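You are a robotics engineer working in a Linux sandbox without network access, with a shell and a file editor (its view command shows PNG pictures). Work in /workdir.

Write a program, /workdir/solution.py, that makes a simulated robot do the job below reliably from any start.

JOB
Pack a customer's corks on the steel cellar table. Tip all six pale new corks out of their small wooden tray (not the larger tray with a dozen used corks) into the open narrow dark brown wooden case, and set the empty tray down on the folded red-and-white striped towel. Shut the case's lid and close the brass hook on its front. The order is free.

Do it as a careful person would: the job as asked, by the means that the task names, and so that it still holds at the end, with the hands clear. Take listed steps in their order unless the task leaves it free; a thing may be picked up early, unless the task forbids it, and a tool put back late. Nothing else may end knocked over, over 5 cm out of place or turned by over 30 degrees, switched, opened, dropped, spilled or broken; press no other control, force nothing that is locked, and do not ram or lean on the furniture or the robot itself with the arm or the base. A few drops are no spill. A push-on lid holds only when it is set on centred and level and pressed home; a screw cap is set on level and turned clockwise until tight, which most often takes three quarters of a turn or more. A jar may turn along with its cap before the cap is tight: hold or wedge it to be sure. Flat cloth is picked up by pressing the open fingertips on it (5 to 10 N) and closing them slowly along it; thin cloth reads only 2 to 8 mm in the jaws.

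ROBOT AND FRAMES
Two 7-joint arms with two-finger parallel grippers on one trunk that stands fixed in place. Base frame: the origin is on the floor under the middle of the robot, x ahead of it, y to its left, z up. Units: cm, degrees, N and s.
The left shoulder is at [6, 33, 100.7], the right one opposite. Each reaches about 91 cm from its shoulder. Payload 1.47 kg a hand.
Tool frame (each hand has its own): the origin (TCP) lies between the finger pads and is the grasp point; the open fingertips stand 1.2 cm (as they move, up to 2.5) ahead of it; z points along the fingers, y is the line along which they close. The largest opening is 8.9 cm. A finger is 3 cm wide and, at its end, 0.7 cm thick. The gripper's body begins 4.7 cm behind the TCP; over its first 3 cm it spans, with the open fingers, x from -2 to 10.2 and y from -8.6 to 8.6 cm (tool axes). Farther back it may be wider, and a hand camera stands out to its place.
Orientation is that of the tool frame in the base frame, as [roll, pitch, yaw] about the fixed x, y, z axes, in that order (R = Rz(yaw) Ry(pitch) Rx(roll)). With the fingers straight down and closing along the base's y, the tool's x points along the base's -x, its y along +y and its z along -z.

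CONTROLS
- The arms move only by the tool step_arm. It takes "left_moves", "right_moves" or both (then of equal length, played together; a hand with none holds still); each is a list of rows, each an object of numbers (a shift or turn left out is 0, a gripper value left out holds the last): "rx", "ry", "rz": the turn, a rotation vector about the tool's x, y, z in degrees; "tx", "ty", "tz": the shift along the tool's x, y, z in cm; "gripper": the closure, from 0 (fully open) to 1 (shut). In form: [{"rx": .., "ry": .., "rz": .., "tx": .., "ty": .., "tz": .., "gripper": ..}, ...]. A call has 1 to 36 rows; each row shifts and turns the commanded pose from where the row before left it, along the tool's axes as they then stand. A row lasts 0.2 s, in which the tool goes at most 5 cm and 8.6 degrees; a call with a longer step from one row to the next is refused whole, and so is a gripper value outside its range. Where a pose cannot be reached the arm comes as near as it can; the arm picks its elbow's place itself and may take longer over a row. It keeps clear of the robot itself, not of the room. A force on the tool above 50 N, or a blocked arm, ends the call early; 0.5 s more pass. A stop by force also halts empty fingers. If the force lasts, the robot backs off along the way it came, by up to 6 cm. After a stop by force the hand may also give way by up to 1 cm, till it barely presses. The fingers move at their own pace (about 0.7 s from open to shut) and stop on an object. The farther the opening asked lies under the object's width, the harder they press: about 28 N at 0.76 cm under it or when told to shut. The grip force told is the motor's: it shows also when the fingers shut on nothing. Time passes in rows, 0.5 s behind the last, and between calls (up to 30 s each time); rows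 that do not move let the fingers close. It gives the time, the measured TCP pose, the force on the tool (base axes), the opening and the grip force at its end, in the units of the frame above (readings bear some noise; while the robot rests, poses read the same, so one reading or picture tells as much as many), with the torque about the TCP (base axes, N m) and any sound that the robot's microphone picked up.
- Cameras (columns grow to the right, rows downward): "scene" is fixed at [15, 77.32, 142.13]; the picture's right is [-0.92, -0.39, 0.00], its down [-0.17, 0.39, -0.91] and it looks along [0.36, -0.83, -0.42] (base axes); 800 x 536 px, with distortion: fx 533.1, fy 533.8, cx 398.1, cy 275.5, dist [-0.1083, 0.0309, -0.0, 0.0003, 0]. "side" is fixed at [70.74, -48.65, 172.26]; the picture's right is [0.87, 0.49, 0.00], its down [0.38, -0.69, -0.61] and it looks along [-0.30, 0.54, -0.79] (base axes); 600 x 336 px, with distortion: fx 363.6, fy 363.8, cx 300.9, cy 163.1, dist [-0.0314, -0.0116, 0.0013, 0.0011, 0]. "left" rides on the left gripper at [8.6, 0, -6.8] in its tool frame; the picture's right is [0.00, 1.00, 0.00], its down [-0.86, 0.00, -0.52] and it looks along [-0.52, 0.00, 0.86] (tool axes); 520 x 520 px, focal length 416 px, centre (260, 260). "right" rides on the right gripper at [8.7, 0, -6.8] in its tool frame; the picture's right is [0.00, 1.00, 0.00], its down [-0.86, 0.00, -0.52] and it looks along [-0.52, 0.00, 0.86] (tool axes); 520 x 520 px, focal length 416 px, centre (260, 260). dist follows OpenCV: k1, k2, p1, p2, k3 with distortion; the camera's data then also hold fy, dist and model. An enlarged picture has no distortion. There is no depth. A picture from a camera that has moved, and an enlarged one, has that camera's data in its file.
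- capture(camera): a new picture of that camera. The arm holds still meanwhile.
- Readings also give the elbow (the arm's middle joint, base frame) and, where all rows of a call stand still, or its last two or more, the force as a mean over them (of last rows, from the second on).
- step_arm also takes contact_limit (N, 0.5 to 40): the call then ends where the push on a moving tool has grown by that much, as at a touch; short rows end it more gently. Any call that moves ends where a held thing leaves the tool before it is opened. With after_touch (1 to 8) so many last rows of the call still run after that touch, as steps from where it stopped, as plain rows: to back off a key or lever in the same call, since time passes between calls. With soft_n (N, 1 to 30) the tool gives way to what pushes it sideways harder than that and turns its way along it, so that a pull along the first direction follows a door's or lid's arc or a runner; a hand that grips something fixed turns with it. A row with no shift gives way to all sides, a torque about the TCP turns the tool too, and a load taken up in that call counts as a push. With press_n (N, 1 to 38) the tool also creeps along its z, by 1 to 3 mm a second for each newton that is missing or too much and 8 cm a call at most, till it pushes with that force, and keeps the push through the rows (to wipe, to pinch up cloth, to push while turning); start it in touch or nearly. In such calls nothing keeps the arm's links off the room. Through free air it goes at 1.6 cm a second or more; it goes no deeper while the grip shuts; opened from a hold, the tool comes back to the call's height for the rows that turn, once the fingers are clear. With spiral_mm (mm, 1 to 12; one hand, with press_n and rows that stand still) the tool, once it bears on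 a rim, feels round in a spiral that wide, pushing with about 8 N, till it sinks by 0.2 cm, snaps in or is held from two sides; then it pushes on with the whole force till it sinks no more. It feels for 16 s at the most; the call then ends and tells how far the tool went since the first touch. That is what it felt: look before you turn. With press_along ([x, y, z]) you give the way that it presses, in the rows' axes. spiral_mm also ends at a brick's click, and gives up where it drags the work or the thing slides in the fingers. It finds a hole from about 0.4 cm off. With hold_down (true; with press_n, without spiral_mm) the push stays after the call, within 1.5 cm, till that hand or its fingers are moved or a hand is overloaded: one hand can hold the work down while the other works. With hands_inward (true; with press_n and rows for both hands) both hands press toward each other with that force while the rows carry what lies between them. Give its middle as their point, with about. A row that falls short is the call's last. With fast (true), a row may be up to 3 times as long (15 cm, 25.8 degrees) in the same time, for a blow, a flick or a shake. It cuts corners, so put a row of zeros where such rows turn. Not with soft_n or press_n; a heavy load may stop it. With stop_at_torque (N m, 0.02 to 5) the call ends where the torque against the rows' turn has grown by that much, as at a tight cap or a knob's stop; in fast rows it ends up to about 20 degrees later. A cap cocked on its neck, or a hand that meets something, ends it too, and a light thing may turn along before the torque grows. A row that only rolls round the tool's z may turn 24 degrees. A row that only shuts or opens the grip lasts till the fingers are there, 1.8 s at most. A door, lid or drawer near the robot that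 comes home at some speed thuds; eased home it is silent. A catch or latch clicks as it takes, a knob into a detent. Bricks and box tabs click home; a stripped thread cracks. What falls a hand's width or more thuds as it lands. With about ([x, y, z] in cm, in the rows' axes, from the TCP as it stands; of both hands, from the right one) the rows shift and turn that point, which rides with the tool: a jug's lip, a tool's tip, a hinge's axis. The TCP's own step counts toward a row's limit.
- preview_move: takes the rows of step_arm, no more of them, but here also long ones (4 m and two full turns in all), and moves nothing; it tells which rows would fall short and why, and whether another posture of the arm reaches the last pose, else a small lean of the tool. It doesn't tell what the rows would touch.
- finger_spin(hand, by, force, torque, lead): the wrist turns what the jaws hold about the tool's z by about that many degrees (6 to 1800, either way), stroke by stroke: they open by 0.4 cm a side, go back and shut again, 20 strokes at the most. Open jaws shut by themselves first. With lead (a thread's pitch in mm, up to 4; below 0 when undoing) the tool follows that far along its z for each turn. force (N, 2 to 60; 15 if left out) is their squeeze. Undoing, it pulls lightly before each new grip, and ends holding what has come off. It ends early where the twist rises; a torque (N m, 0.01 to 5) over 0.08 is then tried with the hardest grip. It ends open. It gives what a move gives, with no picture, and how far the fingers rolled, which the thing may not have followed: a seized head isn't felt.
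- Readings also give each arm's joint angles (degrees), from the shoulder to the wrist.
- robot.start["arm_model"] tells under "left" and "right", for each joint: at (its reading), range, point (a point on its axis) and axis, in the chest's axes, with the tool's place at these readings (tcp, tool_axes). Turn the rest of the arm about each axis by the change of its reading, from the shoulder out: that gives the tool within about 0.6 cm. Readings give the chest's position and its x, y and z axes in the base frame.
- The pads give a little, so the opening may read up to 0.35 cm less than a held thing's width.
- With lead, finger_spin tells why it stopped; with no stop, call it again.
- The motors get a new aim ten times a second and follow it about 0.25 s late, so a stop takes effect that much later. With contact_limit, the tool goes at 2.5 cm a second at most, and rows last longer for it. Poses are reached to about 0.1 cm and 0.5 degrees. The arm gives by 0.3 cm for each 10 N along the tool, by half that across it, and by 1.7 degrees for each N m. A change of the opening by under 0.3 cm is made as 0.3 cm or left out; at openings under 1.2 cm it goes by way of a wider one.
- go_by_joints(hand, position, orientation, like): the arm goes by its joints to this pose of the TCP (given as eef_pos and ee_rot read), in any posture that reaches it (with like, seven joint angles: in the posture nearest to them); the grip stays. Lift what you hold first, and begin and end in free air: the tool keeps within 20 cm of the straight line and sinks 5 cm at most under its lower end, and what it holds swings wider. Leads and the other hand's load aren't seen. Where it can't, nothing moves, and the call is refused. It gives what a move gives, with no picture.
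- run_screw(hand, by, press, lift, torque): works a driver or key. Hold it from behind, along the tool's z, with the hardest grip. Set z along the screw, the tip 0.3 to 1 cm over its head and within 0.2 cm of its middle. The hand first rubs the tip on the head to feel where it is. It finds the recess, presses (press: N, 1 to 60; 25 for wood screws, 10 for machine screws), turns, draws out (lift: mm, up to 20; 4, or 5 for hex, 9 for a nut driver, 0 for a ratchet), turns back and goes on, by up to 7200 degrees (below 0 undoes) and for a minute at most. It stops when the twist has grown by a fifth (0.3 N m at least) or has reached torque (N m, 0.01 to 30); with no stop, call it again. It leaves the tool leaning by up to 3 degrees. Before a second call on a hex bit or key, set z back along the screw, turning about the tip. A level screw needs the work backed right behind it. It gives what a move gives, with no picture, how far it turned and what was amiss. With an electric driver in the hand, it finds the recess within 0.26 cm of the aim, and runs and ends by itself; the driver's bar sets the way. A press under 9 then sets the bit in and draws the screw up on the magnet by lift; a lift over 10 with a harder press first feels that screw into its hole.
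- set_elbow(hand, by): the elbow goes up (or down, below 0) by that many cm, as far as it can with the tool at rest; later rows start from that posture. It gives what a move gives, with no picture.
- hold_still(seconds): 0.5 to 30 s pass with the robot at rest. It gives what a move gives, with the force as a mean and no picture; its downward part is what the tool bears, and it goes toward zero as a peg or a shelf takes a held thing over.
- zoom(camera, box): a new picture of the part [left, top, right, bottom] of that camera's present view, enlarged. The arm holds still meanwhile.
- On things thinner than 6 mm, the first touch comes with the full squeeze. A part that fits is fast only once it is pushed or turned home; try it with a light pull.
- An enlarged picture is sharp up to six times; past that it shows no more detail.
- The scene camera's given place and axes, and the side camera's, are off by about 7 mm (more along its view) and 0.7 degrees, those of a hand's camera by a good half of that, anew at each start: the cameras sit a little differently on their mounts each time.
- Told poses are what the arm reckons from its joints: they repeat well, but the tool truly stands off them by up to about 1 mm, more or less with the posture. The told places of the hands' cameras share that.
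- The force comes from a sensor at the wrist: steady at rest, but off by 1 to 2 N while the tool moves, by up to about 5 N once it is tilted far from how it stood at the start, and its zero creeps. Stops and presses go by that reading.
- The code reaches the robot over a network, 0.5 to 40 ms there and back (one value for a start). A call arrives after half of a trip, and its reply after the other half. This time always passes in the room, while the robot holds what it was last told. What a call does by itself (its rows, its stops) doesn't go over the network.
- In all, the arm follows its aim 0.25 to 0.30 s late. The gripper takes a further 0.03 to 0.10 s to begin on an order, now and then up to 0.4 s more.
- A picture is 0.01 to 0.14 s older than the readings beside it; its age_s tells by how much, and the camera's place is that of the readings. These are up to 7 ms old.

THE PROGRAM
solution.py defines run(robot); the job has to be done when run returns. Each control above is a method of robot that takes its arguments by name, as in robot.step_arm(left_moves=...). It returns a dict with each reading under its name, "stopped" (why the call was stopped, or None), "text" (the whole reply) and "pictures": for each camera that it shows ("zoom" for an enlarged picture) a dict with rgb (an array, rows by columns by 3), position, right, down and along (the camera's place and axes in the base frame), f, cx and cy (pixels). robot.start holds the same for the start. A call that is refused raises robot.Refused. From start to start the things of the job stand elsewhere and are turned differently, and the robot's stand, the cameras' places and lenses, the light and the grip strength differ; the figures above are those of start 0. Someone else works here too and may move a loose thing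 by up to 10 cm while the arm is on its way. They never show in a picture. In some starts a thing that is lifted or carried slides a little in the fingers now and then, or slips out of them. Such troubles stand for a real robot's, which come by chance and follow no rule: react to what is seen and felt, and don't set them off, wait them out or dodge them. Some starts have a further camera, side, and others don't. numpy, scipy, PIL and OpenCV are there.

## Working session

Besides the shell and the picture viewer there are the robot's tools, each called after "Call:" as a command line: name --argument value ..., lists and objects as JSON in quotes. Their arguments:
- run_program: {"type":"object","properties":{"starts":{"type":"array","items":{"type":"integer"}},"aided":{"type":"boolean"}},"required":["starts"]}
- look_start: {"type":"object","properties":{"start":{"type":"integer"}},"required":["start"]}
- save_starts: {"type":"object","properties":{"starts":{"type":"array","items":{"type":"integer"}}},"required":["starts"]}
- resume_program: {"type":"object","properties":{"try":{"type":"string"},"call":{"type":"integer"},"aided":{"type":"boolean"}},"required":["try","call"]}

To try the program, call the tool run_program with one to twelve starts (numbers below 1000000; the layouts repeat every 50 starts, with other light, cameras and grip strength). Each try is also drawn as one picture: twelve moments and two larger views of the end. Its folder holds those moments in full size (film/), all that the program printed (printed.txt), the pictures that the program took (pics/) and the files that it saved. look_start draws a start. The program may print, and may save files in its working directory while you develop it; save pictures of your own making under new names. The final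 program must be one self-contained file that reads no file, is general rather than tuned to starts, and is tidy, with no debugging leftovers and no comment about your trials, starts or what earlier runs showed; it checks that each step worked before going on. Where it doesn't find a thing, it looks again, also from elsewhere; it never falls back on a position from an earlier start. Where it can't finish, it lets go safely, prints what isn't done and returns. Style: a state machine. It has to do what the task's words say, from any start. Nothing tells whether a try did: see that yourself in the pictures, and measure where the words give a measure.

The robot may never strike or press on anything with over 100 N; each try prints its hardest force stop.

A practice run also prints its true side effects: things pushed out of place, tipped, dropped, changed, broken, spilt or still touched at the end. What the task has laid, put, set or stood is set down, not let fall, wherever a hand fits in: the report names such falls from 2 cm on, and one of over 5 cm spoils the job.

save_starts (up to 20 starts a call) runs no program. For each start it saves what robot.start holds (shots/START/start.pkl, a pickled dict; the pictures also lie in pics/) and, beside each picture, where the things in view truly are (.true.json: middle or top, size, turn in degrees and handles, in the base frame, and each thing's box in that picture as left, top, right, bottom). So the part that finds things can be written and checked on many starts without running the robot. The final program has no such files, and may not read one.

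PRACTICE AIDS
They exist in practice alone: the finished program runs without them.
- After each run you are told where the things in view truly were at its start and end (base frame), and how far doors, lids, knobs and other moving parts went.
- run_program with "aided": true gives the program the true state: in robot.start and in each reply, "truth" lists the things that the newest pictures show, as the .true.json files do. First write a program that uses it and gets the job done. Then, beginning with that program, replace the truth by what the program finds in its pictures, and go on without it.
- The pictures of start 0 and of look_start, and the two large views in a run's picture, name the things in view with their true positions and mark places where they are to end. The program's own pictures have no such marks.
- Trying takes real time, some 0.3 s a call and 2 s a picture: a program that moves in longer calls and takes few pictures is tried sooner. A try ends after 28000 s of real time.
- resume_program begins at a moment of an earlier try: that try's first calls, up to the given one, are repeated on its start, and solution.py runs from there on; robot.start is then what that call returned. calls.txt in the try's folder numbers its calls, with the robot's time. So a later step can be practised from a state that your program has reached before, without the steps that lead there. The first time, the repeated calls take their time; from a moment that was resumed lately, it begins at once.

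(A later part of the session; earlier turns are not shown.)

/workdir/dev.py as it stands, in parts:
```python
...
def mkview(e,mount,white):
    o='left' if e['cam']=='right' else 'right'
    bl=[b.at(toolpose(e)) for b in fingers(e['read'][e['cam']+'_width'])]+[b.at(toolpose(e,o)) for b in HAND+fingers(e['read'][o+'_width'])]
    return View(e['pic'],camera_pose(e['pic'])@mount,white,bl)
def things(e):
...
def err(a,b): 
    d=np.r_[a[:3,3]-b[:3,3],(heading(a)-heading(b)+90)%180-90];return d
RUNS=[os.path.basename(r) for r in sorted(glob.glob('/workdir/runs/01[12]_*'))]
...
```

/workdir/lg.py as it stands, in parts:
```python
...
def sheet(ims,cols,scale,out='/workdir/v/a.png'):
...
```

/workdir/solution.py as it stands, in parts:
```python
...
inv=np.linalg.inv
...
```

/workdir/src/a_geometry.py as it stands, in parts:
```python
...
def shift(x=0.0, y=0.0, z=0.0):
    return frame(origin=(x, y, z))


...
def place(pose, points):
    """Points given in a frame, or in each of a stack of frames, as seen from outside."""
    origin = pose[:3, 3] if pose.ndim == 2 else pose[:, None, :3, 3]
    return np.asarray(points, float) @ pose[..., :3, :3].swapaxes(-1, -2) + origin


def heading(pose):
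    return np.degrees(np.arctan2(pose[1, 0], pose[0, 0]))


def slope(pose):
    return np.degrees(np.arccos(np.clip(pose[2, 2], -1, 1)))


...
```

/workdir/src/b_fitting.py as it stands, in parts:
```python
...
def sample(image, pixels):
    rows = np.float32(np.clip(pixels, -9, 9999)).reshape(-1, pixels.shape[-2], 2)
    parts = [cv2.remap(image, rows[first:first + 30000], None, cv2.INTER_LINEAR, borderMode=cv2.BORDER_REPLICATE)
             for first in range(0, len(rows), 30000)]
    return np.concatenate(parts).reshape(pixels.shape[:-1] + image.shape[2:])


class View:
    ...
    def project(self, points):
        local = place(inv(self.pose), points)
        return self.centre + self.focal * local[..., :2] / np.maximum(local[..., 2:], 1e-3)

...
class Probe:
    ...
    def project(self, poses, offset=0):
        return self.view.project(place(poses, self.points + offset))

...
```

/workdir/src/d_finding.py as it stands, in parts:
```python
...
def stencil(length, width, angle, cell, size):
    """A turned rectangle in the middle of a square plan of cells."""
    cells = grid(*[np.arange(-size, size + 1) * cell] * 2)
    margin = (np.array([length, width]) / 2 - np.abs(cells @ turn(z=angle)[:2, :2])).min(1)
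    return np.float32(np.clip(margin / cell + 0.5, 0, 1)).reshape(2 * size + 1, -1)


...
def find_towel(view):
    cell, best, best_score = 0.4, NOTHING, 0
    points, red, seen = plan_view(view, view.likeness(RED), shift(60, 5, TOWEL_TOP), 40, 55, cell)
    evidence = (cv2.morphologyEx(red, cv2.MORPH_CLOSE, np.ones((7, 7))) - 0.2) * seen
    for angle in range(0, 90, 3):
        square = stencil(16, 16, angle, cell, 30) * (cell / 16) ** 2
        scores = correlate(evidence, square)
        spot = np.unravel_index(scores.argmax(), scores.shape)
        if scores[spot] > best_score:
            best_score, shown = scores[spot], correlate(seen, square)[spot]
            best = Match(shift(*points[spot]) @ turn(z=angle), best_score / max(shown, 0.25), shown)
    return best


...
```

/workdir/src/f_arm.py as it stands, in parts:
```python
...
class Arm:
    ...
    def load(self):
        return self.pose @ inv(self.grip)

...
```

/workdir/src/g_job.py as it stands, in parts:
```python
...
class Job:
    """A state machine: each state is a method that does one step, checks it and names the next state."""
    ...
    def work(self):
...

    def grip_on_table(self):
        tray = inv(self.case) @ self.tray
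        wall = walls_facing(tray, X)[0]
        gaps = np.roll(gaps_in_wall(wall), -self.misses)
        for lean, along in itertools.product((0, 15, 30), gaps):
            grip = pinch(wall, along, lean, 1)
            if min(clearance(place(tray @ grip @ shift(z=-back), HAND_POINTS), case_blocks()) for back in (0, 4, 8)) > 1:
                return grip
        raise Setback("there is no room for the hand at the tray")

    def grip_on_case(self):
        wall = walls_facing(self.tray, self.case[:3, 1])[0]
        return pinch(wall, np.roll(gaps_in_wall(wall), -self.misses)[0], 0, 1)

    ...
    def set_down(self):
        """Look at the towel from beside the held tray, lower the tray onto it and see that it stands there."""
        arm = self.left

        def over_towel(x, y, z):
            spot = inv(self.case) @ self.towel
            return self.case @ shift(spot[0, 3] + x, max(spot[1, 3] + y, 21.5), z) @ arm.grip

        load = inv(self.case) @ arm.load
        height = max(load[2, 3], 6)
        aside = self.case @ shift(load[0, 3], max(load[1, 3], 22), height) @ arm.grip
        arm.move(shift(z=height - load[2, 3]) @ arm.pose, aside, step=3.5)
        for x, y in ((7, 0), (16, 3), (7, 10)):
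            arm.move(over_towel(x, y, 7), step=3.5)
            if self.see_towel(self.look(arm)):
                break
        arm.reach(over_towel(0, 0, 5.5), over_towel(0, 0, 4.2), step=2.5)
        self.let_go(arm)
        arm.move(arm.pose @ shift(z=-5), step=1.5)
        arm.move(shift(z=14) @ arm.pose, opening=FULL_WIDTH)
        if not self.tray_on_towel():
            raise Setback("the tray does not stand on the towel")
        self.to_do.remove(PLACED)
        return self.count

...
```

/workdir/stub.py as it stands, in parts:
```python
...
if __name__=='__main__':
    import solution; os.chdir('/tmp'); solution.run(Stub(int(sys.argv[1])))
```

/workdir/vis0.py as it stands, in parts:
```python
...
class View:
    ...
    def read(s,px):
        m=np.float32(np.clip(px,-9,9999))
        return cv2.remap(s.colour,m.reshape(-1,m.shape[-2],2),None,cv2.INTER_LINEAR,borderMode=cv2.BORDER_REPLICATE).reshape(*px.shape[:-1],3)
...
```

```bash
cd /workdir && cat > debug.py <<'E'


import pickle,time,traceback
LOG=[];TXT=[];CUR={}
def say(*a): TXT.append(' '.join(str(x) for x in a))
def f1(v): return np.round(np.asarray(v,float),1).tolist()
def _truth(name):
    for t in CUR.get('truth') or []:
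        if t['name']==name: return t
_look=Job.look
def _picture(self):
    r=self.robot.capture(camera=self.side);CUR['truth']=r.get('truth');pic=dict(r['pictures'][self.side]);pic['jpg']=cv2.imencode('.png',pic.pop('rgb'))[1];j=CUR['job']
    LOG.append(dict(tag=CUR.get('state'),cam=self.side,pic=pic,truth=r.get('truth') or [],t=self.readings['t'],mount=self.mount,white=self.white,case=j.case,tray=j.tray,towel=j.towel,lid=j.lid,grips=(j.left.grip,j.right.grip),read={k:v for k,v in self.readings.items() if k not in('pictures','truth','text','arm_model')}))
    o=f"  #{len(LOG)-1} {self.side[0]}"
    for n in('presentation case','folded tea towel','cork tray'):
        t=_truth(n)
        if not t: continue
        held=[a for a in(j.left,j.right) if a.grip is not None]
        if n=='cork tray' and held:
            CUR.pop(n,0);L=held[0].load;d=place(inv(L),t['centre'])-[0,0,1.1]
            if np.abs(d).max()>.45 or abs(slope(L)-t['tilt'])>3.5: o+=f" SLID {f1(d)} tilt {t['tilt']} vs {slope(L):.0f}"
            continue
        v=np.r_[t['centre'],t['yaw']/5,t['tilt']/5]
        if n in CUR and np.abs(v-CUR[n]).max()>.35: o+=f" {n[-5:]} MOVED {f1(v[:3]-CUR[n][:3])} yaw {5*(v[3]-CUR[n][3]):.0f} tilt {t['tilt']}"
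        CUR[n]=v
    say(o);return r['pictures'][self.side]
Arm.picture=_picture
_sure=sure
def sure(m):
    r=_sure(m)
    TXT[-1]+=f" [{m.quality:.2f} {m.seen:.2f}{'' if r else ' NO'}]";return r
def _wrap(name,what=None):
    f=getattr(Job,name)
    def g(self,*a):
        r=f(self,*a);w=what or a[1];t=_truth({'case':'presentation case','tray':'cork tray','towel':'folded tea towel'}[w]);P=getattr(self,w)
        TXT[-1]+=f' {w}'+('' if r else ' FAIL')
        if t and P is not None and r: TXT[-1]+=str(f1(np.r_[place(P,[0,0,1.1])[:2]-t['centre'][:2],(heading(P)-t['yaw']+45)%90-45]))
        return r
    setattr(Job,name,g)
_wrap('see_case','case');_wrap('see_tray','tray');_wrap('see_towel','towel');_wrap('still_there')
def _state(name):
    f=getattr(Job,name)
    def g(self):
        CUR['state']=name;say(name,self.left.readings['t'])
        try: return f(self)
        except Exception as e: say('  !!',repr(e));raise
    g.__name__=name;setattr(Job,name,g)
for n in STATES: _state(n)
_play=Arm.play
class _R:
    def __init__(s,r): s.r=r;s.start=r.start;s.Refused=r.Refused
    def capture(s,**k): return s.r.capture(**k)
    def step_arm(s,**k):
        r=s.r.step_arm(**k);h='left' if 'left_moves' in k else 'right'
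        if r.get('heard') or r['stopped'] or np.abs(r[h+'_force']).max()>6: say('   ',h[0],r['t'],f1(r[h+'_force']),r[h+'_width'],r.get('heard') or '',(r['stopped'] or '')[:70])
        return r
_print=print
def print(*a): _print(*a);say('>',*a)
def run(robot):
    j=CUR['job']=Job(_R(robot))
    try: j.work()
    except Exception: say(traceback.format_exc());raise
    finally:
        say('end',j.left.readings['t'],'cpu',round(time.process_time()))
        open('debug.txt','w').write('\n'.join(TXT)+'\n');pickle.dump(dict(log=LOG),open('log.pkl','wb'))
E
cat > build.sh <<'E'
#!/bin/bash
cd /workdir
cat src/[a-g]_*.py > solution.py
if [ "$1" != final ]; then
  python3 - <<'P' >> solution.py
import re
s=open('/workdir/src/g_job.py').read()
print("\nSTATES="+repr(sorted(set(re.findall(r'self\.(\w+)\b(?!\()',s))&set(re.findall(r'def (\w+)\(self\):',s))-{'grip_on_table','grip_on_case'})))
P
  cat debug.py >> solution.py
  [ -n "$2" ] && cat "$2" >> solution.py
fi
python3 -c "import solution" && python3 -m pyflakes solution.py 2>/dev/null | head
E
chmod +x build.sh && ./build.sh && grep -n ^STATES solution.py && wc -l solution.py
```

```text
1158:STATES=['calibrate', 'carry', 'count', 'hook', 'pick', 'pour', 'recover', 'set_down', 'shut', 'steady', 'survey', 'take']
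1223 solution.py
```

Call:
run_program --starts '[9]' --aided true

```text
start 9: the program ran to its end; ended at 135 s after 72 calls; force stops 0; side effects: none; picture: runs/013_start9/film.png
truly, at the start (base frame, cm): cork tray middle [63.9, -29.0, 89.1], turned 180.0 degrees; presentation case middle [63.9, -7.0, 91.7], turned -90.0 degrees; new cork middle [68.4, -26.2, 90.8], turned 130.0 degrees; new cork middle [63.9, -26.2, 90.8], turned -177.0 degrees; new cork middle [59.4, -26.2, 90.8], turned -124.0 degrees; new cork middle [68.4, -31.8, 90.8], turned 165.0 degrees; new cork middle [63.9, -31.8, 90.8], turned -99.0 degrees; new cork middle [59.4, -31.8, 90.8], turned 35.0 degrees; folded tea towel middle [61.4, 17.1, 88.8], turned 96.0 degrees; sommelier case lid middle [71.9, -7.1, 100.9], turned to 105.0 degrees (shut 0.0, open 105.0); sommelier case hook middle [57.4, -5.4, 92.6], turned to 70.0 degrees (shut 0.0, open 70.0)
truly, at the end (base frame, cm): cork tray middle [60.0, 17.7, 90.8], turned -90.0 degrees; presentation case middle [64.1, -7.4, 91.7], turned -89.0 degrees; new cork middle [63.4, 1.6, 91.1], turned 47.0 degrees; new cork middle [67.5, 2.7, 90.9], turned 92.0 degrees; new cork middle [65.5, -4.7, 89.9], turned 159.0 degrees; new cork middle [66.0, -0.7, 89.8], turned -105.0 degrees; new cork middle [63.2, -4.1, 90.9], turned -147.0 degrees; new cork middle [66.9, -7.7, 89.8], turned 159.0 degrees; folded tea towel middle [61.4, 17.1, 88.8], turned 96.0 degrees; sommelier case lid middle [64.0, -7.4, 96.3], turned to -0.0 degrees (shut 0.0, open 105.0); sommelier case hook middle [57.5, -7.0, 94.1], turned to 0.0 degrees (shut 0.0, open 70.0)
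truly, parts that move: sommelier case lid turns from 0 (shut) to 105 (open) degrees: 105 at the start, -0 to 105 on the way, -0 at the end; sommelier case hook turns from 0 (shut) to 70 (open) degrees: 70 at the start, -0 to 70 on the way, 0 at the end; cork mill front roller turns from 0 (shut) to 360 (open) degrees: 0 at the start, 0 to 0 on the way, 0 at the end; cork mill drawer slides from 0 (shut) to 120 (open) mm: 0 at the start, 0 to 0 on the way, 0 at the end; cork mill rear roller turns from 0 (shut) to 360 (open) degrees: 0 at the start, 0 to 0 on the way, 0 at the end; cork mill crank turns from 0 (shut) to 360 (open) degrees: 0 at the start, 0 to 0 on the way, 0 at the end
corks 5
Done: tip the corks into the case
Done: set the tray down on the towel
Done: shut the lid
Done: close the hook
```

```bash
cd /workdir && cat runs/013_start9/debug.txt; wc -l src/*
```

```text
calibrate 0.0
  #0 l
  #1 l
  #2 r
  #3 r
survey 7.3
  #4 r [0.64 1.00] [0.64 1.00] tray[-0.3, -0.0, -0.1] [0.82 0.62] [0.82 0.62] case[-0.2, -0.0, -0.1]
  #5 l [0.58 1.00] [0.58 1.00] towel[-1.4, 0.5, -6.0]
pick 16.2
  #6 r [0.71 0.97] [0.71 0.97] tray[0.2, 0.0, -0.2]
  #7 r [0.76 0.49] tray[0.2, -0.0, -0.3]
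  #8 l [0.70 0.62] [0.70 0.62] case[-0.3, -0.1, -0.1]
carry 30.3
  #9 l [0.72 0.55] [0.72 0.55] case[-0.3, -0.0, -0.1]
    r 43.5 [0.0, 0.0, -1.4] 0.6  stopped in row 8 (right hand): the force on the tool changed by as muc
take 43.5
  #10 l [0.58 0.63]
  #11 l [0.64 0.39] tray[-0.0, -0.0, -0.2]
pour 55.9
  #12 r [0.62 0.48] [0.62 0.48] case[0.4, -0.2, -0.0]
  #13 r [0.63 0.79] [0.63 0.79] case[0.4, -0.1, -0.3] [0.76 0.67]
    l 69.8 [-2.1, 1.5, -3.7] 0.6 thud 
set_down 79.8
  #14 l [0.40 0.16 NO] [0.40 0.16 NO] towel FAIL
  #15 l [0.71 0.56] [0.71 0.56] towel[-1.4, 0.5, -6.0]
    l 89.3 [-1.5, 1.8, -2.7] 0.6  stopped in row 8 (left hand): the force on the tool changed by as much
  #16 l [0.63 0.79] [0.63 0.79] tray[-0.1, -0.2, 0.3]
count 92.9
  #17 r [0.60 0.92] [0.60 0.92] case[0.2, -0.2, -0.3]
> corks 5
shut 96.3
  #18 r [0.66 0.41] case[0.2, 0.0, 0.2]
hook 116.1
  #19 r [0.84 1.00]
  #20 r [0.95 0.20] case[0.2, -0.2, -0.5]
hook 130.8
  #21 r [0.70 1.00]
> Done: tip the corks into the case
> Done: set the tray down on the towel
> Done: shut the lid
> Done: close the hook
end 134.9 cpu 22
  106 src/a_geometry.py
  206 src/b_fitting.py
  116 src/c_things.py
  151 src/d_finding.py
  101 src/e_poses.py
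  100 src/f_arm.py
  376 src/g_job.py
 1156 total
```

```bash
cd /workdir && cat > t14.py <<'E'
from dev import *
M=pickle.load(open('mounts3.pkl','rb'));ims=[]
L=lg.load('013_start9')['log']
ims=[(str(i),cv2.resize(L[i]['pic']['rgb'],(330,330))) for i in(14,15)]
for run in ['012_start9','012_start10','012_start3','012_start28','011_start5','011_start6']:
    e=[e for e in lg.load(run)['log'] if (e['tag'],e['cam'])==('survey','left')][0];v=mkview(e,*M[run,'left']);W=things(e)['towel']
    U,V=np.meshgrid(np.arange(-11,11,1/15),np.arange(-11,11,1/15))
    im=sample(e['pic']['rgb'],v.project(place(W,np.stack([U,V,0*U],-1))));im[[45,285]]=(0,255,0);im[:,[45,285]]=(0,255,0);ims.append((f'{run} {heading(W):.0f}',im))
lg.sheet(ims,4,1.0001)
E
python3 t14.py
```

```text
(no output)
```

View /workdir/v/a.png

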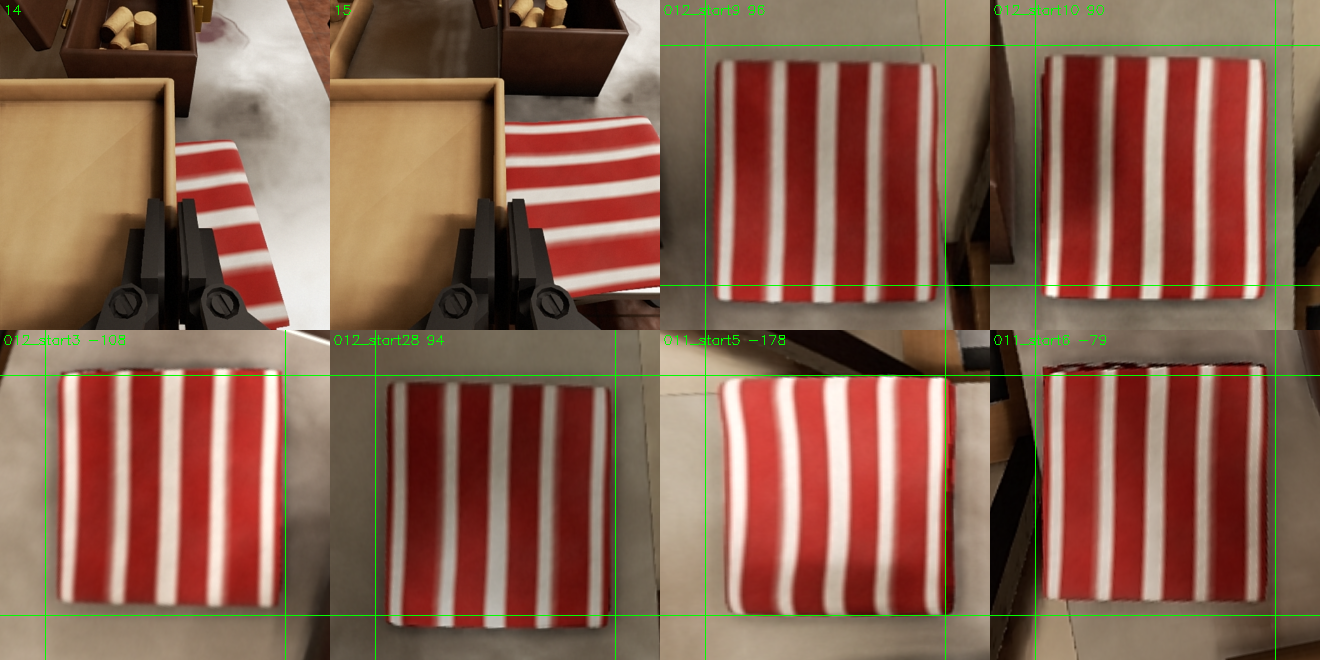

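```bash
cd /workdir && python3 - <<'E'
s=open('src/d_finding.py').read()
s=s.replace("shift(60, 5, TOWEL_TOP), 40","shift(60, 5, TOWEL_TOP - 0.6), 40").replace("square = stencil(16, 16, angle, cell, 30) * (cell / 16) ** 2","square = cv2.GaussianBlur(stencil(15, 15, angle, cell, 30), (0, 0), 2) * (cell / 15) ** 2")
open('src/d_finding.py','w').write(s)
s=open('src/g_job.py').read()
s=s.replace("((7, 0), (16, 3), (7, 10))","((11, 0), (20, 3), (11, 10))")
open('src/g_job.py','w').write(s)
s=open('debug.py').read()
s=s.replace('''    TXT[-1]+=f" [{m.quality:.2f} {m.seen:.2f}{'' if r else ' NO'}]";return r''','''    o=f" [{m.quality:.2f} {m.seen:.2f}{'' if r else ' NO'}]"
    if not TXT[-1].endswith(o): TXT[-1]+=o
    return r''')
open('debug.py','w').write(s)
E
cat > t15.py <<'E'
from dev import *
M=pickle.load(open('mounts3.pkl','rb'));D=[]
for run in RUNS:
    e=[e for e in lg.load(run)['log'] if (e['tag'],e['cam'])==('survey','left')][0];v=mkview(e,*M[run,'left']);m=find_towel(v);D.append(np.r_[err(m.pose,things(e)['towel'])[:2],m.quality])
print(np.round(np.mean(D,0),2),np.round(np.abs(D).max(0),2),np.min(D,0))
E
python3 t15.py; ./build.sh
cat > rep.py <<'E'
import sys,glob,re
for f in sorted(glob.glob(f'/workdir/runs/{sys.argv[1]}_*/debug.txt')):
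    L=open(f).read().split('\n');o=[];seq=[]
    for l in L:
        if l and l[0] not in ' >': seq.append(l.split()[0]);continue
        big=[x for x in re.findall(r'(?:case|tray)\[([^\]]*)\]',l) if max(abs(float(v))/k for v,k in zip(x.split(','),(.55,.55,1.5)))>1]
        big+=[x for x in re.findall(r'towel\[([^\]]*)\]',l) if max(abs(float(v)) for v in x.split(',')[:2])>1.3]
        low=[q for q in re.findall(r'\[(\d\.\d\d) ',l) if float(q)<.5]
        F=re.match(r'    [lr] \S+ \[([^\]]*)\]',l);hard=F and max(abs(float(v)) for v in F.group(1).split(','))>8
        if big or low or hard or re.search('MOVED|SLID|FAIL|NO\]|!!|Not |File|Error',l) or (F and 'stopped in' not in l and not(seq[-1]=='pour' and 'thud' in l)): o.append(f'   {seq[-1]} '+l.strip()[:150])
    std='calibrate survey pick carry take pour set_down count shut hook hook end'
    s=' '.join(seq);print(f.split('/')[-2],'std' if s==std else 'std+steady' if s==std.replace('carry','carry steady') else s,re.findall(r'corks \d','\n'.join(L)),L[-2]);
    if o: print('\n'.join(o))
E
```

```text
[-0.39 -0.12  0.68] [1.2  0.6  0.71] [-1.2        -0.6         0.64509302]
```

Call:
run_program --starts '[0,1,2,4,5,7,8,17]' --aided true

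```text
start 0: the program ran to its end; ended at 204 s after 111 calls; force stops 0; side effects: none; picture: runs/014_start0/film.png
truly, at the start (base frame, cm): cork tray middle [49.1, -19.2, 89.1], turned 6.0 degrees; presentation case middle [54.7, 3.0, 91.7], turned -90.0 degrees; new cork middle [44.9, -22.4, 90.8], turned -44.0 degrees; new cork middle [49.4, -22.0, 90.8], turned 9.0 degrees; new cork middle [53.9, -21.5, 90.8], turned 62.0 degrees; new cork middle [44.3, -16.9, 90.8], turned -9.0 degrees; new cork middle [48.8, -16.4, 90.8], turned 87.0 degrees; new cork middle [53.3, -16.0, 90.8], turned -140.0 degrees; folded tea towel middle [61.2, 27.4, 88.8], turned -89.0 degrees; sommelier case lid middle [62.7, 2.9, 100.9], turned to 105.0 degrees (shut 0.0, open 105.0); sommelier case hook middle [48.2, 4.6, 92.6], turned to 70.0 degrees (shut 0.0, open 70.0)
truly, at the end (base frame, cm): cork tray middle [61.5, 27.3, 90.8], turned 90.0 degrees; presentation case middle [54.7, 3.0, 91.7], turned -90.0 degrees; new cork middle [55.1, -3.5, 89.8], turned 51.0 degrees; new cork middle [56.7, 4.2, 89.8], turned 97.0 degrees; new cork middle [57.0, 9.8, 89.8], turned -67.0 degrees; new cork middle [51.5, 11.3, 89.8], turned -169.0 degrees; new cork middle [56.1, 9.5, 92.1], turned 114.0 degrees; new cork middle [55.1, 13.1, 89.8], turned 75.0 degrees; folded tea towel middle [61.2, 27.4, 88.8], turned -89.0 degrees; sommelier case lid middle [54.6, 2.9, 96.3], turned to -0.0 degrees (shut 0.0, open 105.0); sommelier case hook middle [48.2, 3.5, 94.1], turned to 0.0 degrees (shut 0.0, open 70.0); used cork middle [81.2, 21.0, 90.8], turned -22.0 degrees; used cork middle [81.2, 15.0, 90.8], turned -171.0 degrees; used cork middle [87.2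, 21.0, 90.8], turned -12.0 degrees
truly, parts that move: sommelier case lid turns from 0 (shut) to 105 (open) degrees: 105 at the start, -0 to 105 on the way, -0 at the end; sommelier case hook turns from 0 (shut) to 70 (open) degrees: 70 at the start, -0 to 70 on the way, 0 at the end; cork mill drawer slides from 0 (shut) to 120 (open) mm: 0 at the start, 0 to 0 on the way, 0 at the end; cork mill front roller turns from 0 (shut) to 360 (open) degrees: 0 at the start, 0 to 0 on the way, 0 at the end
carry: the tray slipped out of the right hand
pour: the tray slipped out of the left hand
corks 5
Done: tip the corks into the case
Done: set the tray down on the towel
Done: shut the lid
Done: close the hook

start 1: the program ran to its end; ended at 134 s after 70 calls; force stops 0; side effects: none; picture: runs/014_start1/film.png
truly, at the start (base frame, cm): cork tray middle [65.3, -29.3, 89.1], turned -6.0 degrees; presentation case middle [52.9, -2.0, 91.7], turned -90.0 degrees; new cork middle [60.5, -31.6, 90.8], turned -56.0 degrees; new cork middle [65.0, -32.1, 90.8], turned -3.0 degrees; new cork middle [69.5, -32.5, 90.8], turned 50.0 degrees; new cork middle [61.1, -26.0, 90.8], turned -21.0 degrees; new cork middle [65.6, -26.5, 90.8], turned 75.0 degrees; new cork middle [70.1, -27.0, 90.8], turned -152.0 degrees; folded tea towel middle [52.9, 20.0, 88.8], turned 90.0 degrees; sommelier case lid middle [60.9, -2.0, 100.9], turned to 105.0 degrees (shut 0.0, open 105.0); sommelier case hook middle [46.4, -0.4, 92.6], turned to 70.0 degrees (shut 0.0, open 70.0); measuring jug middle [49.4, -42.9, 95.2], turned -90.0 degrees
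truly, at the end (base frame, cm): cork tray middle [53.8, 20.3, 90.8], turned 89.0 degrees; presentation case middle [53.0, -2.3, 91.7], turned -89.0 degrees; new cork middle [54.8, -4.9, 89.8], turned -152.0 degrees; new cork middle [54.6, -0.5, 89.8], turned 62.0 degrees; new cork middle [52.3, 7.0, 89.8], turned 127.0 degrees; new cork middle [55.4, 1.7, 91.0], turned 103.0 degrees; new cork middle [50.8, 1.7, 89.8], turned -21.0 degrees; new cork middle [55.3, 4.9, 91.0], turned 73.0 degrees; folded tea towel middle [52.9, 20.0, 88.8], turned 90.0 degrees; sommelier case lid middle [52.9, -2.4, 96.3], turned to -0.0 degrees (shut 0.0, open 105.0); sommelier case hook middle [46.4, -1.9, 94.1], turned to 0.0 degrees (shut 0.0, open 70.0); used cork middle [79.4, 16.0, 90.8], turned -22.0 degrees
truly, parts that move: sommelier case lid turns from 0 (shut) to 105 (open) degrees: 105 at the start, -0 to 105 on the way, -0 at the end; sommelier case hook turns from 0 (shut) to 70 (open) degrees: 70 at the start, -0 to 70 on the way, 0 at the end; cork mill front roller turns from 0 (shut) to 360 (open) degrees: 0 at the start, 0 to 0 on the way, 0 at the end; cork mill drawer slides from 0 (shut) to 120 (open) mm: 0 at the start, 0 to 0 on the way, 0 at the end; cork mill crank turns from 0 (shut) to 360 (open) degrees: 0 at the start, 0 to 0 on the way, 0 at the end; cork mill rear roller turns from 0 (shut) to 360 (open) degrees: 0 at the start, 0 to 0 on the way, 0 at the end
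corks 6
Done: tip the corks into the case
Done: set the tray down on the towel
Done: shut the lid
Done: close the hook

start 2: the program ran to its end; ended at 143 s after 79 calls; force stops 0; side effects: none; picture: runs/014_start2/film.png
truly, at the start (base frame, cm): cork tray middle [65.3, -27.1, 89.1], turned 102.0 degrees; presentation case middle [53.4, -2.0, 91.7], turned -90.0 degrees; new cork middle [69.0, -30.9, 90.8], turned 52.0 degrees; new cork middle [68.0, -26.5, 90.8], turned 105.0 degrees; new cork middle [67.1, -22.1, 90.8], turned 158.0 degrees; new cork middle [63.5, -32.1, 90.8], turned 87.0 degrees; new cork middle [62.6, -27.7, 90.8], turned -176.0 degrees; new cork middle [61.6, -23.3, 90.8], turned -43.0 degrees; folded tea towel middle [53.4, 20.0, 88.8], turned 90.0 degrees; sommelier case lid middle [61.4, -2.1, 100.9], turned to 105.0 degrees (shut 0.0, open 105.0); sommelier case hook middle [46.9, -0.4, 92.6], turned to 70.0 degrees (shut 0.0, open 70.0); measuring jug middle [49.9, -43.0, 95.2], turned -90.0 degrees
truly, at the end (base frame, cm): cork tray middle [53.4, 20.0, 90.8], turned 91.0 degrees; presentation case middle [53.5, -2.3, 91.7], turned -89.0 degrees; new cork middle [52.6, -3.3, 90.9], turned 131.0 degrees; new cork middle [55.8, -1.5, 89.8], turned 94.0 degrees; new cork middle [55.5, 7.7, 89.8], turned -84.0 degrees; new cork middle [53.3, -5.5, 89.8], turned 115.0 degrees; new cork middle [55.4, 4.4, 89.8], turned 98.0 degrees; new cork middle [52.5, 1.7, 89.8], turned 31.0 degrees; folded tea towel middle [53.4, 20.0, 88.8], turned 90.0 degrees; sommelier case lid middle [53.4, -2.3, 96.3], turned to -0.0 degrees (shut 0.0, open 105.0); sommelier case hook middle [46.9, -1.9, 94.1], turned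 to 0.0 degrees (shut 0.0, open 70.0); used cork middle [79.9, 16.0, 90.8], turned -22.0 degrees
truly, parts that move: sommelier case lid turns from 0 (shut) to 105 (open) degrees: 105 at the start, -0 to 105 on the way, -0 at the end; sommelier case hook turns from 0 (shut) to 70 (open) degrees: 70 at the start, -0 to 70 on the way, 0 at the end; cork mill drawer slides from 0 (shut) to 120 (open) mm: 0 at the start, 0 to 0 on the way, 0 at the end; cork mill crank turns from 0 (shut) to 360 (open) degrees: 0 at the start, 0 to 0 on the way, 0 at the end; cork mill rear roller turns from 0 (shut) to 360 (open) degrees: 0 at the start, 0 to 0 on the way, 0 at the end
corks 6
Done: tip the corks into the case
Done: set the tray down on the towel
Done: shut the lid
Done: close the hook

start 4: the program ran to its end; ended at 141 s after 79 calls; force stops 0; side effects: none; picture: runs/014_start4/film.png
truly, at the start (base frame, cm): cork tray middle [59.2, -30.5, 89.1], turned 90.0 degrees; presentation case middle [63.4, -7.0, 91.7], turned -90.0 degrees; new cork middle [62.0, -35.0, 90.8], turned 40.0 degrees; new cork middle [62.0, -30.5, 90.8], turned 93.0 degrees; new cork middle [62.0, -26.0, 90.8], turned 146.0 degrees; new cork middle [56.4, -35.0, 90.8], turned 75.0 degrees; new cork middle [56.4, -30.5, 90.8], turned 172.0 degrees; new cork middle [56.4, -26.0, 90.8], turned -55.0 degrees; folded tea towel middle [63.4, 15.0, 88.8], turned 90.0 degrees; sommelier case lid middle [71.4, -7.0, 100.9], turned to 105.0 degrees (shut 0.0, open 105.0); sommelier case hook middle [56.9, -5.4, 92.6], turned to 70.0 degrees (shut 0.0, open 70.0)
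truly, at the end (base frame, cm): cork tray middle [63.4, 14.8, 90.8], turned 90.0 degrees; presentation case middle [63.4, -7.0, 91.7], turned -90.0 degrees; new cork middle [66.3, -15.6, 89.8], turned 22.0 degrees; new cork middle [65.8, -4.9, 89.8], turned 81.0 degrees; new cork middle [64.4, 2.0, 89.8], turned 131.0 degrees; new cork middle [63.7, -7.3, 89.9], turned 73.0 degrees; new cork middle [65.3, -10.3, 89.8], turned -107.0 degrees; new cork middle [65.7, -2.0, 89.9], turned -113.0 degrees; folded tea towel middle [63.4, 15.0, 88.8], turned 90.0 degrees; sommelier case lid middle [63.4, -7.1, 96.3], turned to -0.0 degrees (shut 0.0, open 105.0); sommelier case hook middle [56.9, -6.5, 94.1], turned to 0.0 degrees (shut 0.0, open 70.0); used cork middle [89.9, 11.0, 90.8], turned -22.0 degrees
truly, parts that move: sommelier case lid turns from 0 (shut) to 105 (open) degrees: 105 at the start, -0 to 105 on the way, -0 at the end; sommelier case hook turns from 0 (shut) to 70 (open) degrees: 70 at the start, -0 to 70 on the way, 0 at the end; cork mill drawer slides from 0 (shut) to 120 (open) mm: 0 at the start, 0 to 0 on the way, 0 at the end; cork mill front roller turns from 0 (shut) to 360 (open) degrees: 0 at the start, 0 to 0 on the way, 0 at the end; cork mill crank turns from 0 (shut) to 360 (open) degrees: 0 at the start, 0 to 0 on the way, 0 at the end; cork mill rear roller turns from 0 (shut) to 360 (open) degrees: 0 at the start, 0 to 0 on the way, 0 at the end
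corks 6
Done: tip the corks into the case
Done: set the tray down on the towel
Done: shut the lid
Done: close the hook

start 5: the program ran to its end; ended at 136 s after 70 calls; force stops 0; side effects: none; picture: runs/014_start5/film.png
truly, at the start (base frame, cm): cork tray middle [56.0, -24.2, 89.1], turned 169.0 degrees; presentation case middle [58.8, -2.0, 91.7], turned -90.0 degrees; new cork middle [61.0, -22.3, 90.8], turned 119.0 degrees; new cork middle [56.5, -21.5, 90.8], turned 172.0 degrees; new cork middle [52.1, -20.6, 90.8], turned -135.0 degrees; new cork middle [59.9, -27.8, 90.8], turned 154.0 degrees; new cork middle [55.5, -26.9, 90.8], turned -110.0 degrees; new cork middle [51.0, -26.1, 90.8], turned 24.0 degrees; folded tea towel middle [64.0, 22.2, 88.8], turned -178.0 degrees; sommelier case lid middle [66.8, -2.1, 100.9], turned to 105.0 degrees (shut 0.0, open 105.0); sommelier case hook middle [52.3, -0.4, 92.6], turned to 70.0 degrees (shut 0.0, open 70.0)
truly, at the end (base frame, cm): cork tray middle [62.9, 22.2, 90.8], turned -90.0 degrees; presentation case middle [58.8, -2.0, 91.7], turned -90.0 degrees; new cork middle [61.1, 2.2, 89.8], turned -89.0 degrees; new cork middle [60.5, 7.3, 90.8], turned 178.0 degrees; new cork middle [56.9, -1.0, 89.8], turned 113.0 degrees; new cork middle [61.1, 4.6, 89.8], turned -88.0 degrees; new cork middle [56.4, 2.2, 89.8], turned -87.0 degrees; new cork middle [60.2, -5.0, 89.8], turned 91.0 degrees; folded tea towel middle [64.0, 22.2, 88.8], turned -178.0 degrees; sommelier case lid middle [58.7, -2.1, 96.3], turned to -0.0 degrees (shut 0.0, open 105.0); sommelier case hook middle [52.3, -1.5, 94.1], turned to 0.2 degrees (shut 0.0, open 70.0); used cork middle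 [85.3, 16.0, 90.8], turned -22.0 degrees; used cork middle [85.3, 10.0, 90.8], turned -171.0 degrees
truly, parts that move: sommelier case lid turns from 0 (shut) to 105 (open) degrees: 105 at the start, -0 to 105 on the way, -0 at the end; sommelier case hook turns from 0 (shut) to 70 (open) degrees: 70 at the start, 0.2 to 70 on the way, 0.2 at the end; cork mill drawer slides from 0 (shut) to 120 (open) mm: 0 at the start, 0 to 0 on the way, 0 at the end; cork mill front roller turns from 0 (shut) to 360 (open) degrees: 0 at the start, 0 to 0 on the way, 0 at the end
corks 6
Done: tip the corks into the case
Done: set the tray down on the towel
Done: shut the lid
Done: close the hook

start 7: the program ran to its end; ended at 133 s after 93 calls; force stops 0; side effects: none; picture: runs/014_start7/film.png
truly, at the start (base frame, cm): cork tray middle [63.6, -19.8, 89.1], turned 174.0 degrees; presentation case middle [71.3, 3.0, 91.7], turned -90.0 degrees; new cork middle [68.4, -17.5, 90.8], turned 124.0 degrees; new cork middle [63.9, -17.0, 90.8], turned 176.0 degrees; new cork middle [59.4, -16.5, 90.8], turned -131.0 degrees; new cork middle [67.8, -23.1, 90.8], turned 159.0 degrees; new cork middle [63.3, -22.6, 90.8], turned -105.0 degrees; new cork middle [58.8, -22.1, 90.8], turned 28.0 degrees; folded tea towel middle [71.3, 25.0, 88.8], turned 90.0 degrees; sommelier case lid middle [79.3, 3.0, 100.9], turned to 105.0 degrees (shut 0.0, open 105.0); sommelier case hook middle [64.8, 4.7, 92.6], turned to 70.0 degrees (shut 0.0, open 70.0)
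truly, at the end (base frame, cm): cork tray middle [69.4, -3.5, 96.6], turned -90.0 degrees; presentation case middle [71.3, 3.0, 91.7], turned -90.0 degrees; new cork middle [66.7, 1.1, 98.3], turned -144.0 degrees; new cork middle [66.6, -3.5, 98.3], turned -88.0 degrees; new cork middle [66.6, -7.6, 98.3], turned -12.0 degrees; new cork middle [72.3, 1.0, 98.3], turned -105.0 degrees; new cork middle [72.2, -3.5, 98.3], turned -9.0 degrees; new cork middle [72.2, -8.0, 98.3], turned 124.0 degrees; folded tea towel middle [71.3, 25.0, 88.8], turned 90.0 degrees; sommelier case lid middle [79.3, 3.0, 100.9], turned to 105.0 degrees (shut 0.0, open 105.0); sommelier case hook middle [64.8, 4.7, 92.6], turned to 70.0 degrees (shut 0.0, open 70.0); cork mill front roller middle [93.4, -22.0, 106.4], turned to 0.0 degrees (shut 0.0, open 360.0); measuring jug middle [67.8, -37.9, 95.2], turned -90.0 degrees; cork mill drawer middle [91.0, -22.0, 92.2], slid to 0.0 (shut 0.0, open 12.0); cork mill rear roller middle [97.7, -22.0, 106.4], turned to 0.0 degrees (shut 0.0, open 360.0); used cork middle [97.8, 3.0, 90.8], turned -48.0 degrees
truly, parts that move: sommelier case lid turns from 0 (shut) to 105 (open) degrees: 105 at the start, 105 to 105 on the way, 105 at the end; sommelier case hook turns from 0 (shut) to 70 (open) degrees: 70 at the start, 70 to 70 on the way, 70 at the end; cork mill drawer slides from 0 (shut) to 120 (open) mm: 0 at the start, 0 to 0 on the way, 0 at the end; cork mill front roller turns from 0 (shut) to 360 (open) degrees: 0 at the start, 0 to 0 on the way, 0 at the end; cork mill rear roller turns from 0 (shut) to 360 (open) degrees: 0 at the start, 0 to 0 on the way, 0 at the end
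pour: the case is not in sight
steady: the right arm fell short of its aim
steady: the right arm fell short of its aim
steady: the right arm fell short of its aim
steady: the right arm fell short of its aim
steady: the right arm fell short of its aim
steady: the right arm fell short of its aim
Not done: tip the corks into the case
Not done: set the tray down on the towel
Not done: shut the lid
Not done: close the hook

start 8: the program ran to its end; ended at 134 s after 70 calls; force stops 0; side effects: none; picture: runs/014_start8/film.png
truly, at the start (base frame, cm): cork tray middle [59.8, -35.7, 89.1], turned -2.0 degrees; presentation case middle [45.4, -7.0, 91.7], turned -90.0 degrees; new cork middle [55.2, -38.3, 90.8], turned -52.0 degrees; new cork middle [59.7, -38.5, 90.8], turned 1.0 degrees; new cork middle [64.2, -38.6, 90.8], turned 54.0 degrees; new cork middle [55.4, -32.7, 90.8], turned -17.0 degrees; new cork middle [59.9, -32.9, 90.8], turned 80.0 degrees; new cork middle [64.4, -33.0, 90.8], turned -147.0 degrees; folded tea towel middle [45.4, 15.0, 88.8], turned 90.0 degrees; sommelier case lid middle [53.4, -7.1, 100.9], turned to 105.0 degrees (shut 0.0, open 105.0); sommelier case hook middle [38.9, -5.4, 92.6], turned to 70.0 degrees (shut 0.0, open 70.0); measuring jug middle [41.9, -47.9, 95.2], turned -90.0 degrees
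truly, at the end (base frame, cm): cork tray middle [45.7, 15.3, 90.8], turned 89.0 degrees; presentation case middle [45.4, -7.1, 91.7], turned -90.0 degrees; new cork middle [47.5, -11.3, 89.8], turned 81.0 degrees; new cork middle [47.5, -5.1, 89.8], turned 88.0 degrees; new cork middle [47.9, -2.8, 89.9], turned 89.0 degrees; new cork middle [45.4, -16.1, 89.8], turned -86.0 degrees; new cork middle [48.0, -8.5, 89.8], turned 87.0 degrees; new cork middle [46.7, 3.0, 89.8], turned 80.0 degrees; folded tea towel middle [45.4, 15.0, 88.8], turned 90.0 degrees; sommelier case lid middle [45.3, -7.2, 96.3], turned to -0.0 degrees (shut 0.0, open 105.0); sommelier case hook middle [38.9, -6.7, 94.1], turned to 0.0 degrees (shut 0.0, open 70.0); used cork middle [71.9, 11.0, 90.8], turned -22.0 degrees
truly, parts that move: sommelier case lid turns from 0 (shut) to 105 (open) degrees: 105 at the start, -0 to 105 on the way, -0 at the end; sommelier case hook turns from 0 (shut) to 70 (open) degrees: 70 at the start, -0 to 70 on the way, 0 at the end; cork mill front roller turns from 0 (shut) to 360 (open) degrees: 0 at the start, 0 to 0 on the way, 0 at the end; cork mill drawer slides from 0 (shut) to 120 (open) mm: 0 at the start, 0 to 0 on the way, 0 at the end; cork mill crank turns from 0 (shut) to 360 (open) degrees: 0 at the start, 0 to 0 on the way, 0 at the end; cork mill rear roller turns from 0 (shut) to 360 (open) degrees: 0 at the start, 0 to 0 on the way, 0 at the end
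corks 6
Done: tip the corks into the case
Done: set the tray down on the towel
Done: shut the lid
Done: close the hook

start 17: the program ran to its end; ended at 143 s after 79 calls; force stops 0; side effects: none; picture: runs/014_start17/film.png
truly, at the start (base frame, cm): cork tray middle [57.7, -22.7, 89.1], turned -72.0 degrees; presentation case middle [45.3, 3.0, 91.7], turned -90.0 degrees; new cork middle [53.7, -19.3, 90.8], turned -122.0 degrees; new cork middle [55.0, -23.5, 90.8], turned -70.0 degrees; new cork middle [56.4, -27.8, 90.8], turned -17.0 degrees; new cork middle [59.0, -17.6, 90.8], turned -87.0 degrees; new cork middle [60.4, -21.9, 90.8], turned 9.0 degrees; new cork middle [61.7, -26.1, 90.8], turned 142.0 degrees; folded tea towel middle [45.3, 25.0, 88.8], turned 90.0 degrees; sommelier case lid middle [53.3, 2.9, 100.9], turned to 105.0 degrees (shut 0.0, open 105.0); sommelier case hook middle [38.8, 4.6, 92.6], turned to 70.0 degrees (shut 0.0, open 70.0)
truly, at the end (base frame, cm): cork tray middle [45.3, 24.6, 90.8], turned -90.0 degrees; presentation case middle [45.4, 2.6, 91.7], turned -89.0 degrees; new cork middle [47.5, 12.4, 89.8], turned -108.0 degrees; new cork middle [46.4, 10.1, 89.9], turned -114.0 degrees; new cork middle [46.9, -0.3, 89.8], turned -87.0 degrees; new cork middle [43.7, 12.6, 91.0], turned -37.0 degrees; new cork middle [43.0, 8.8, 89.8], turned -122.0 degrees; new cork middle [45.6, 5.9, 89.8], turned 120.0 degrees; folded tea towel middle [45.3, 25.0, 88.8], turned 90.0 degrees; sommelier case lid middle [45.3, 2.6, 96.3], turned to -0.0 degrees (shut 0.0, open 105.0); sommelier case hook middle [38.8, 3.0, 94.1], turned to 0.0 degrees (shut 0.0, open 70.0); used cork middle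 [71.8, 21.0, 90.8], turned -22.0 degrees
truly, parts that move: sommelier case lid turns from 0 (shut) to 105 (open) degrees: 105 at the start, -0 to 105 on the way, -0 at the end; sommelier case hook turns from 0 (shut) to 70 (open) degrees: 70 at the start, -0 to 70 on the way, 0 at the end; cork mill front roller turns from 0 (shut) to 360 (open) degrees: 0 at the start, 0 to 0 on the way, 0 at the end; cork mill drawer slides from 0 (shut) to 120 (open) mm: 0 at the start, 0 to 0 on the way, 0 at the end; cork mill crank turns from 0 (shut) to 360 (open) degrees: 0 at the start, 0 to 0 on the way, 0 at the end
corks 6
Done: tip the corks into the case
Done: set the tray down on the towel
Done: shut the lid
Done: close the hook
```

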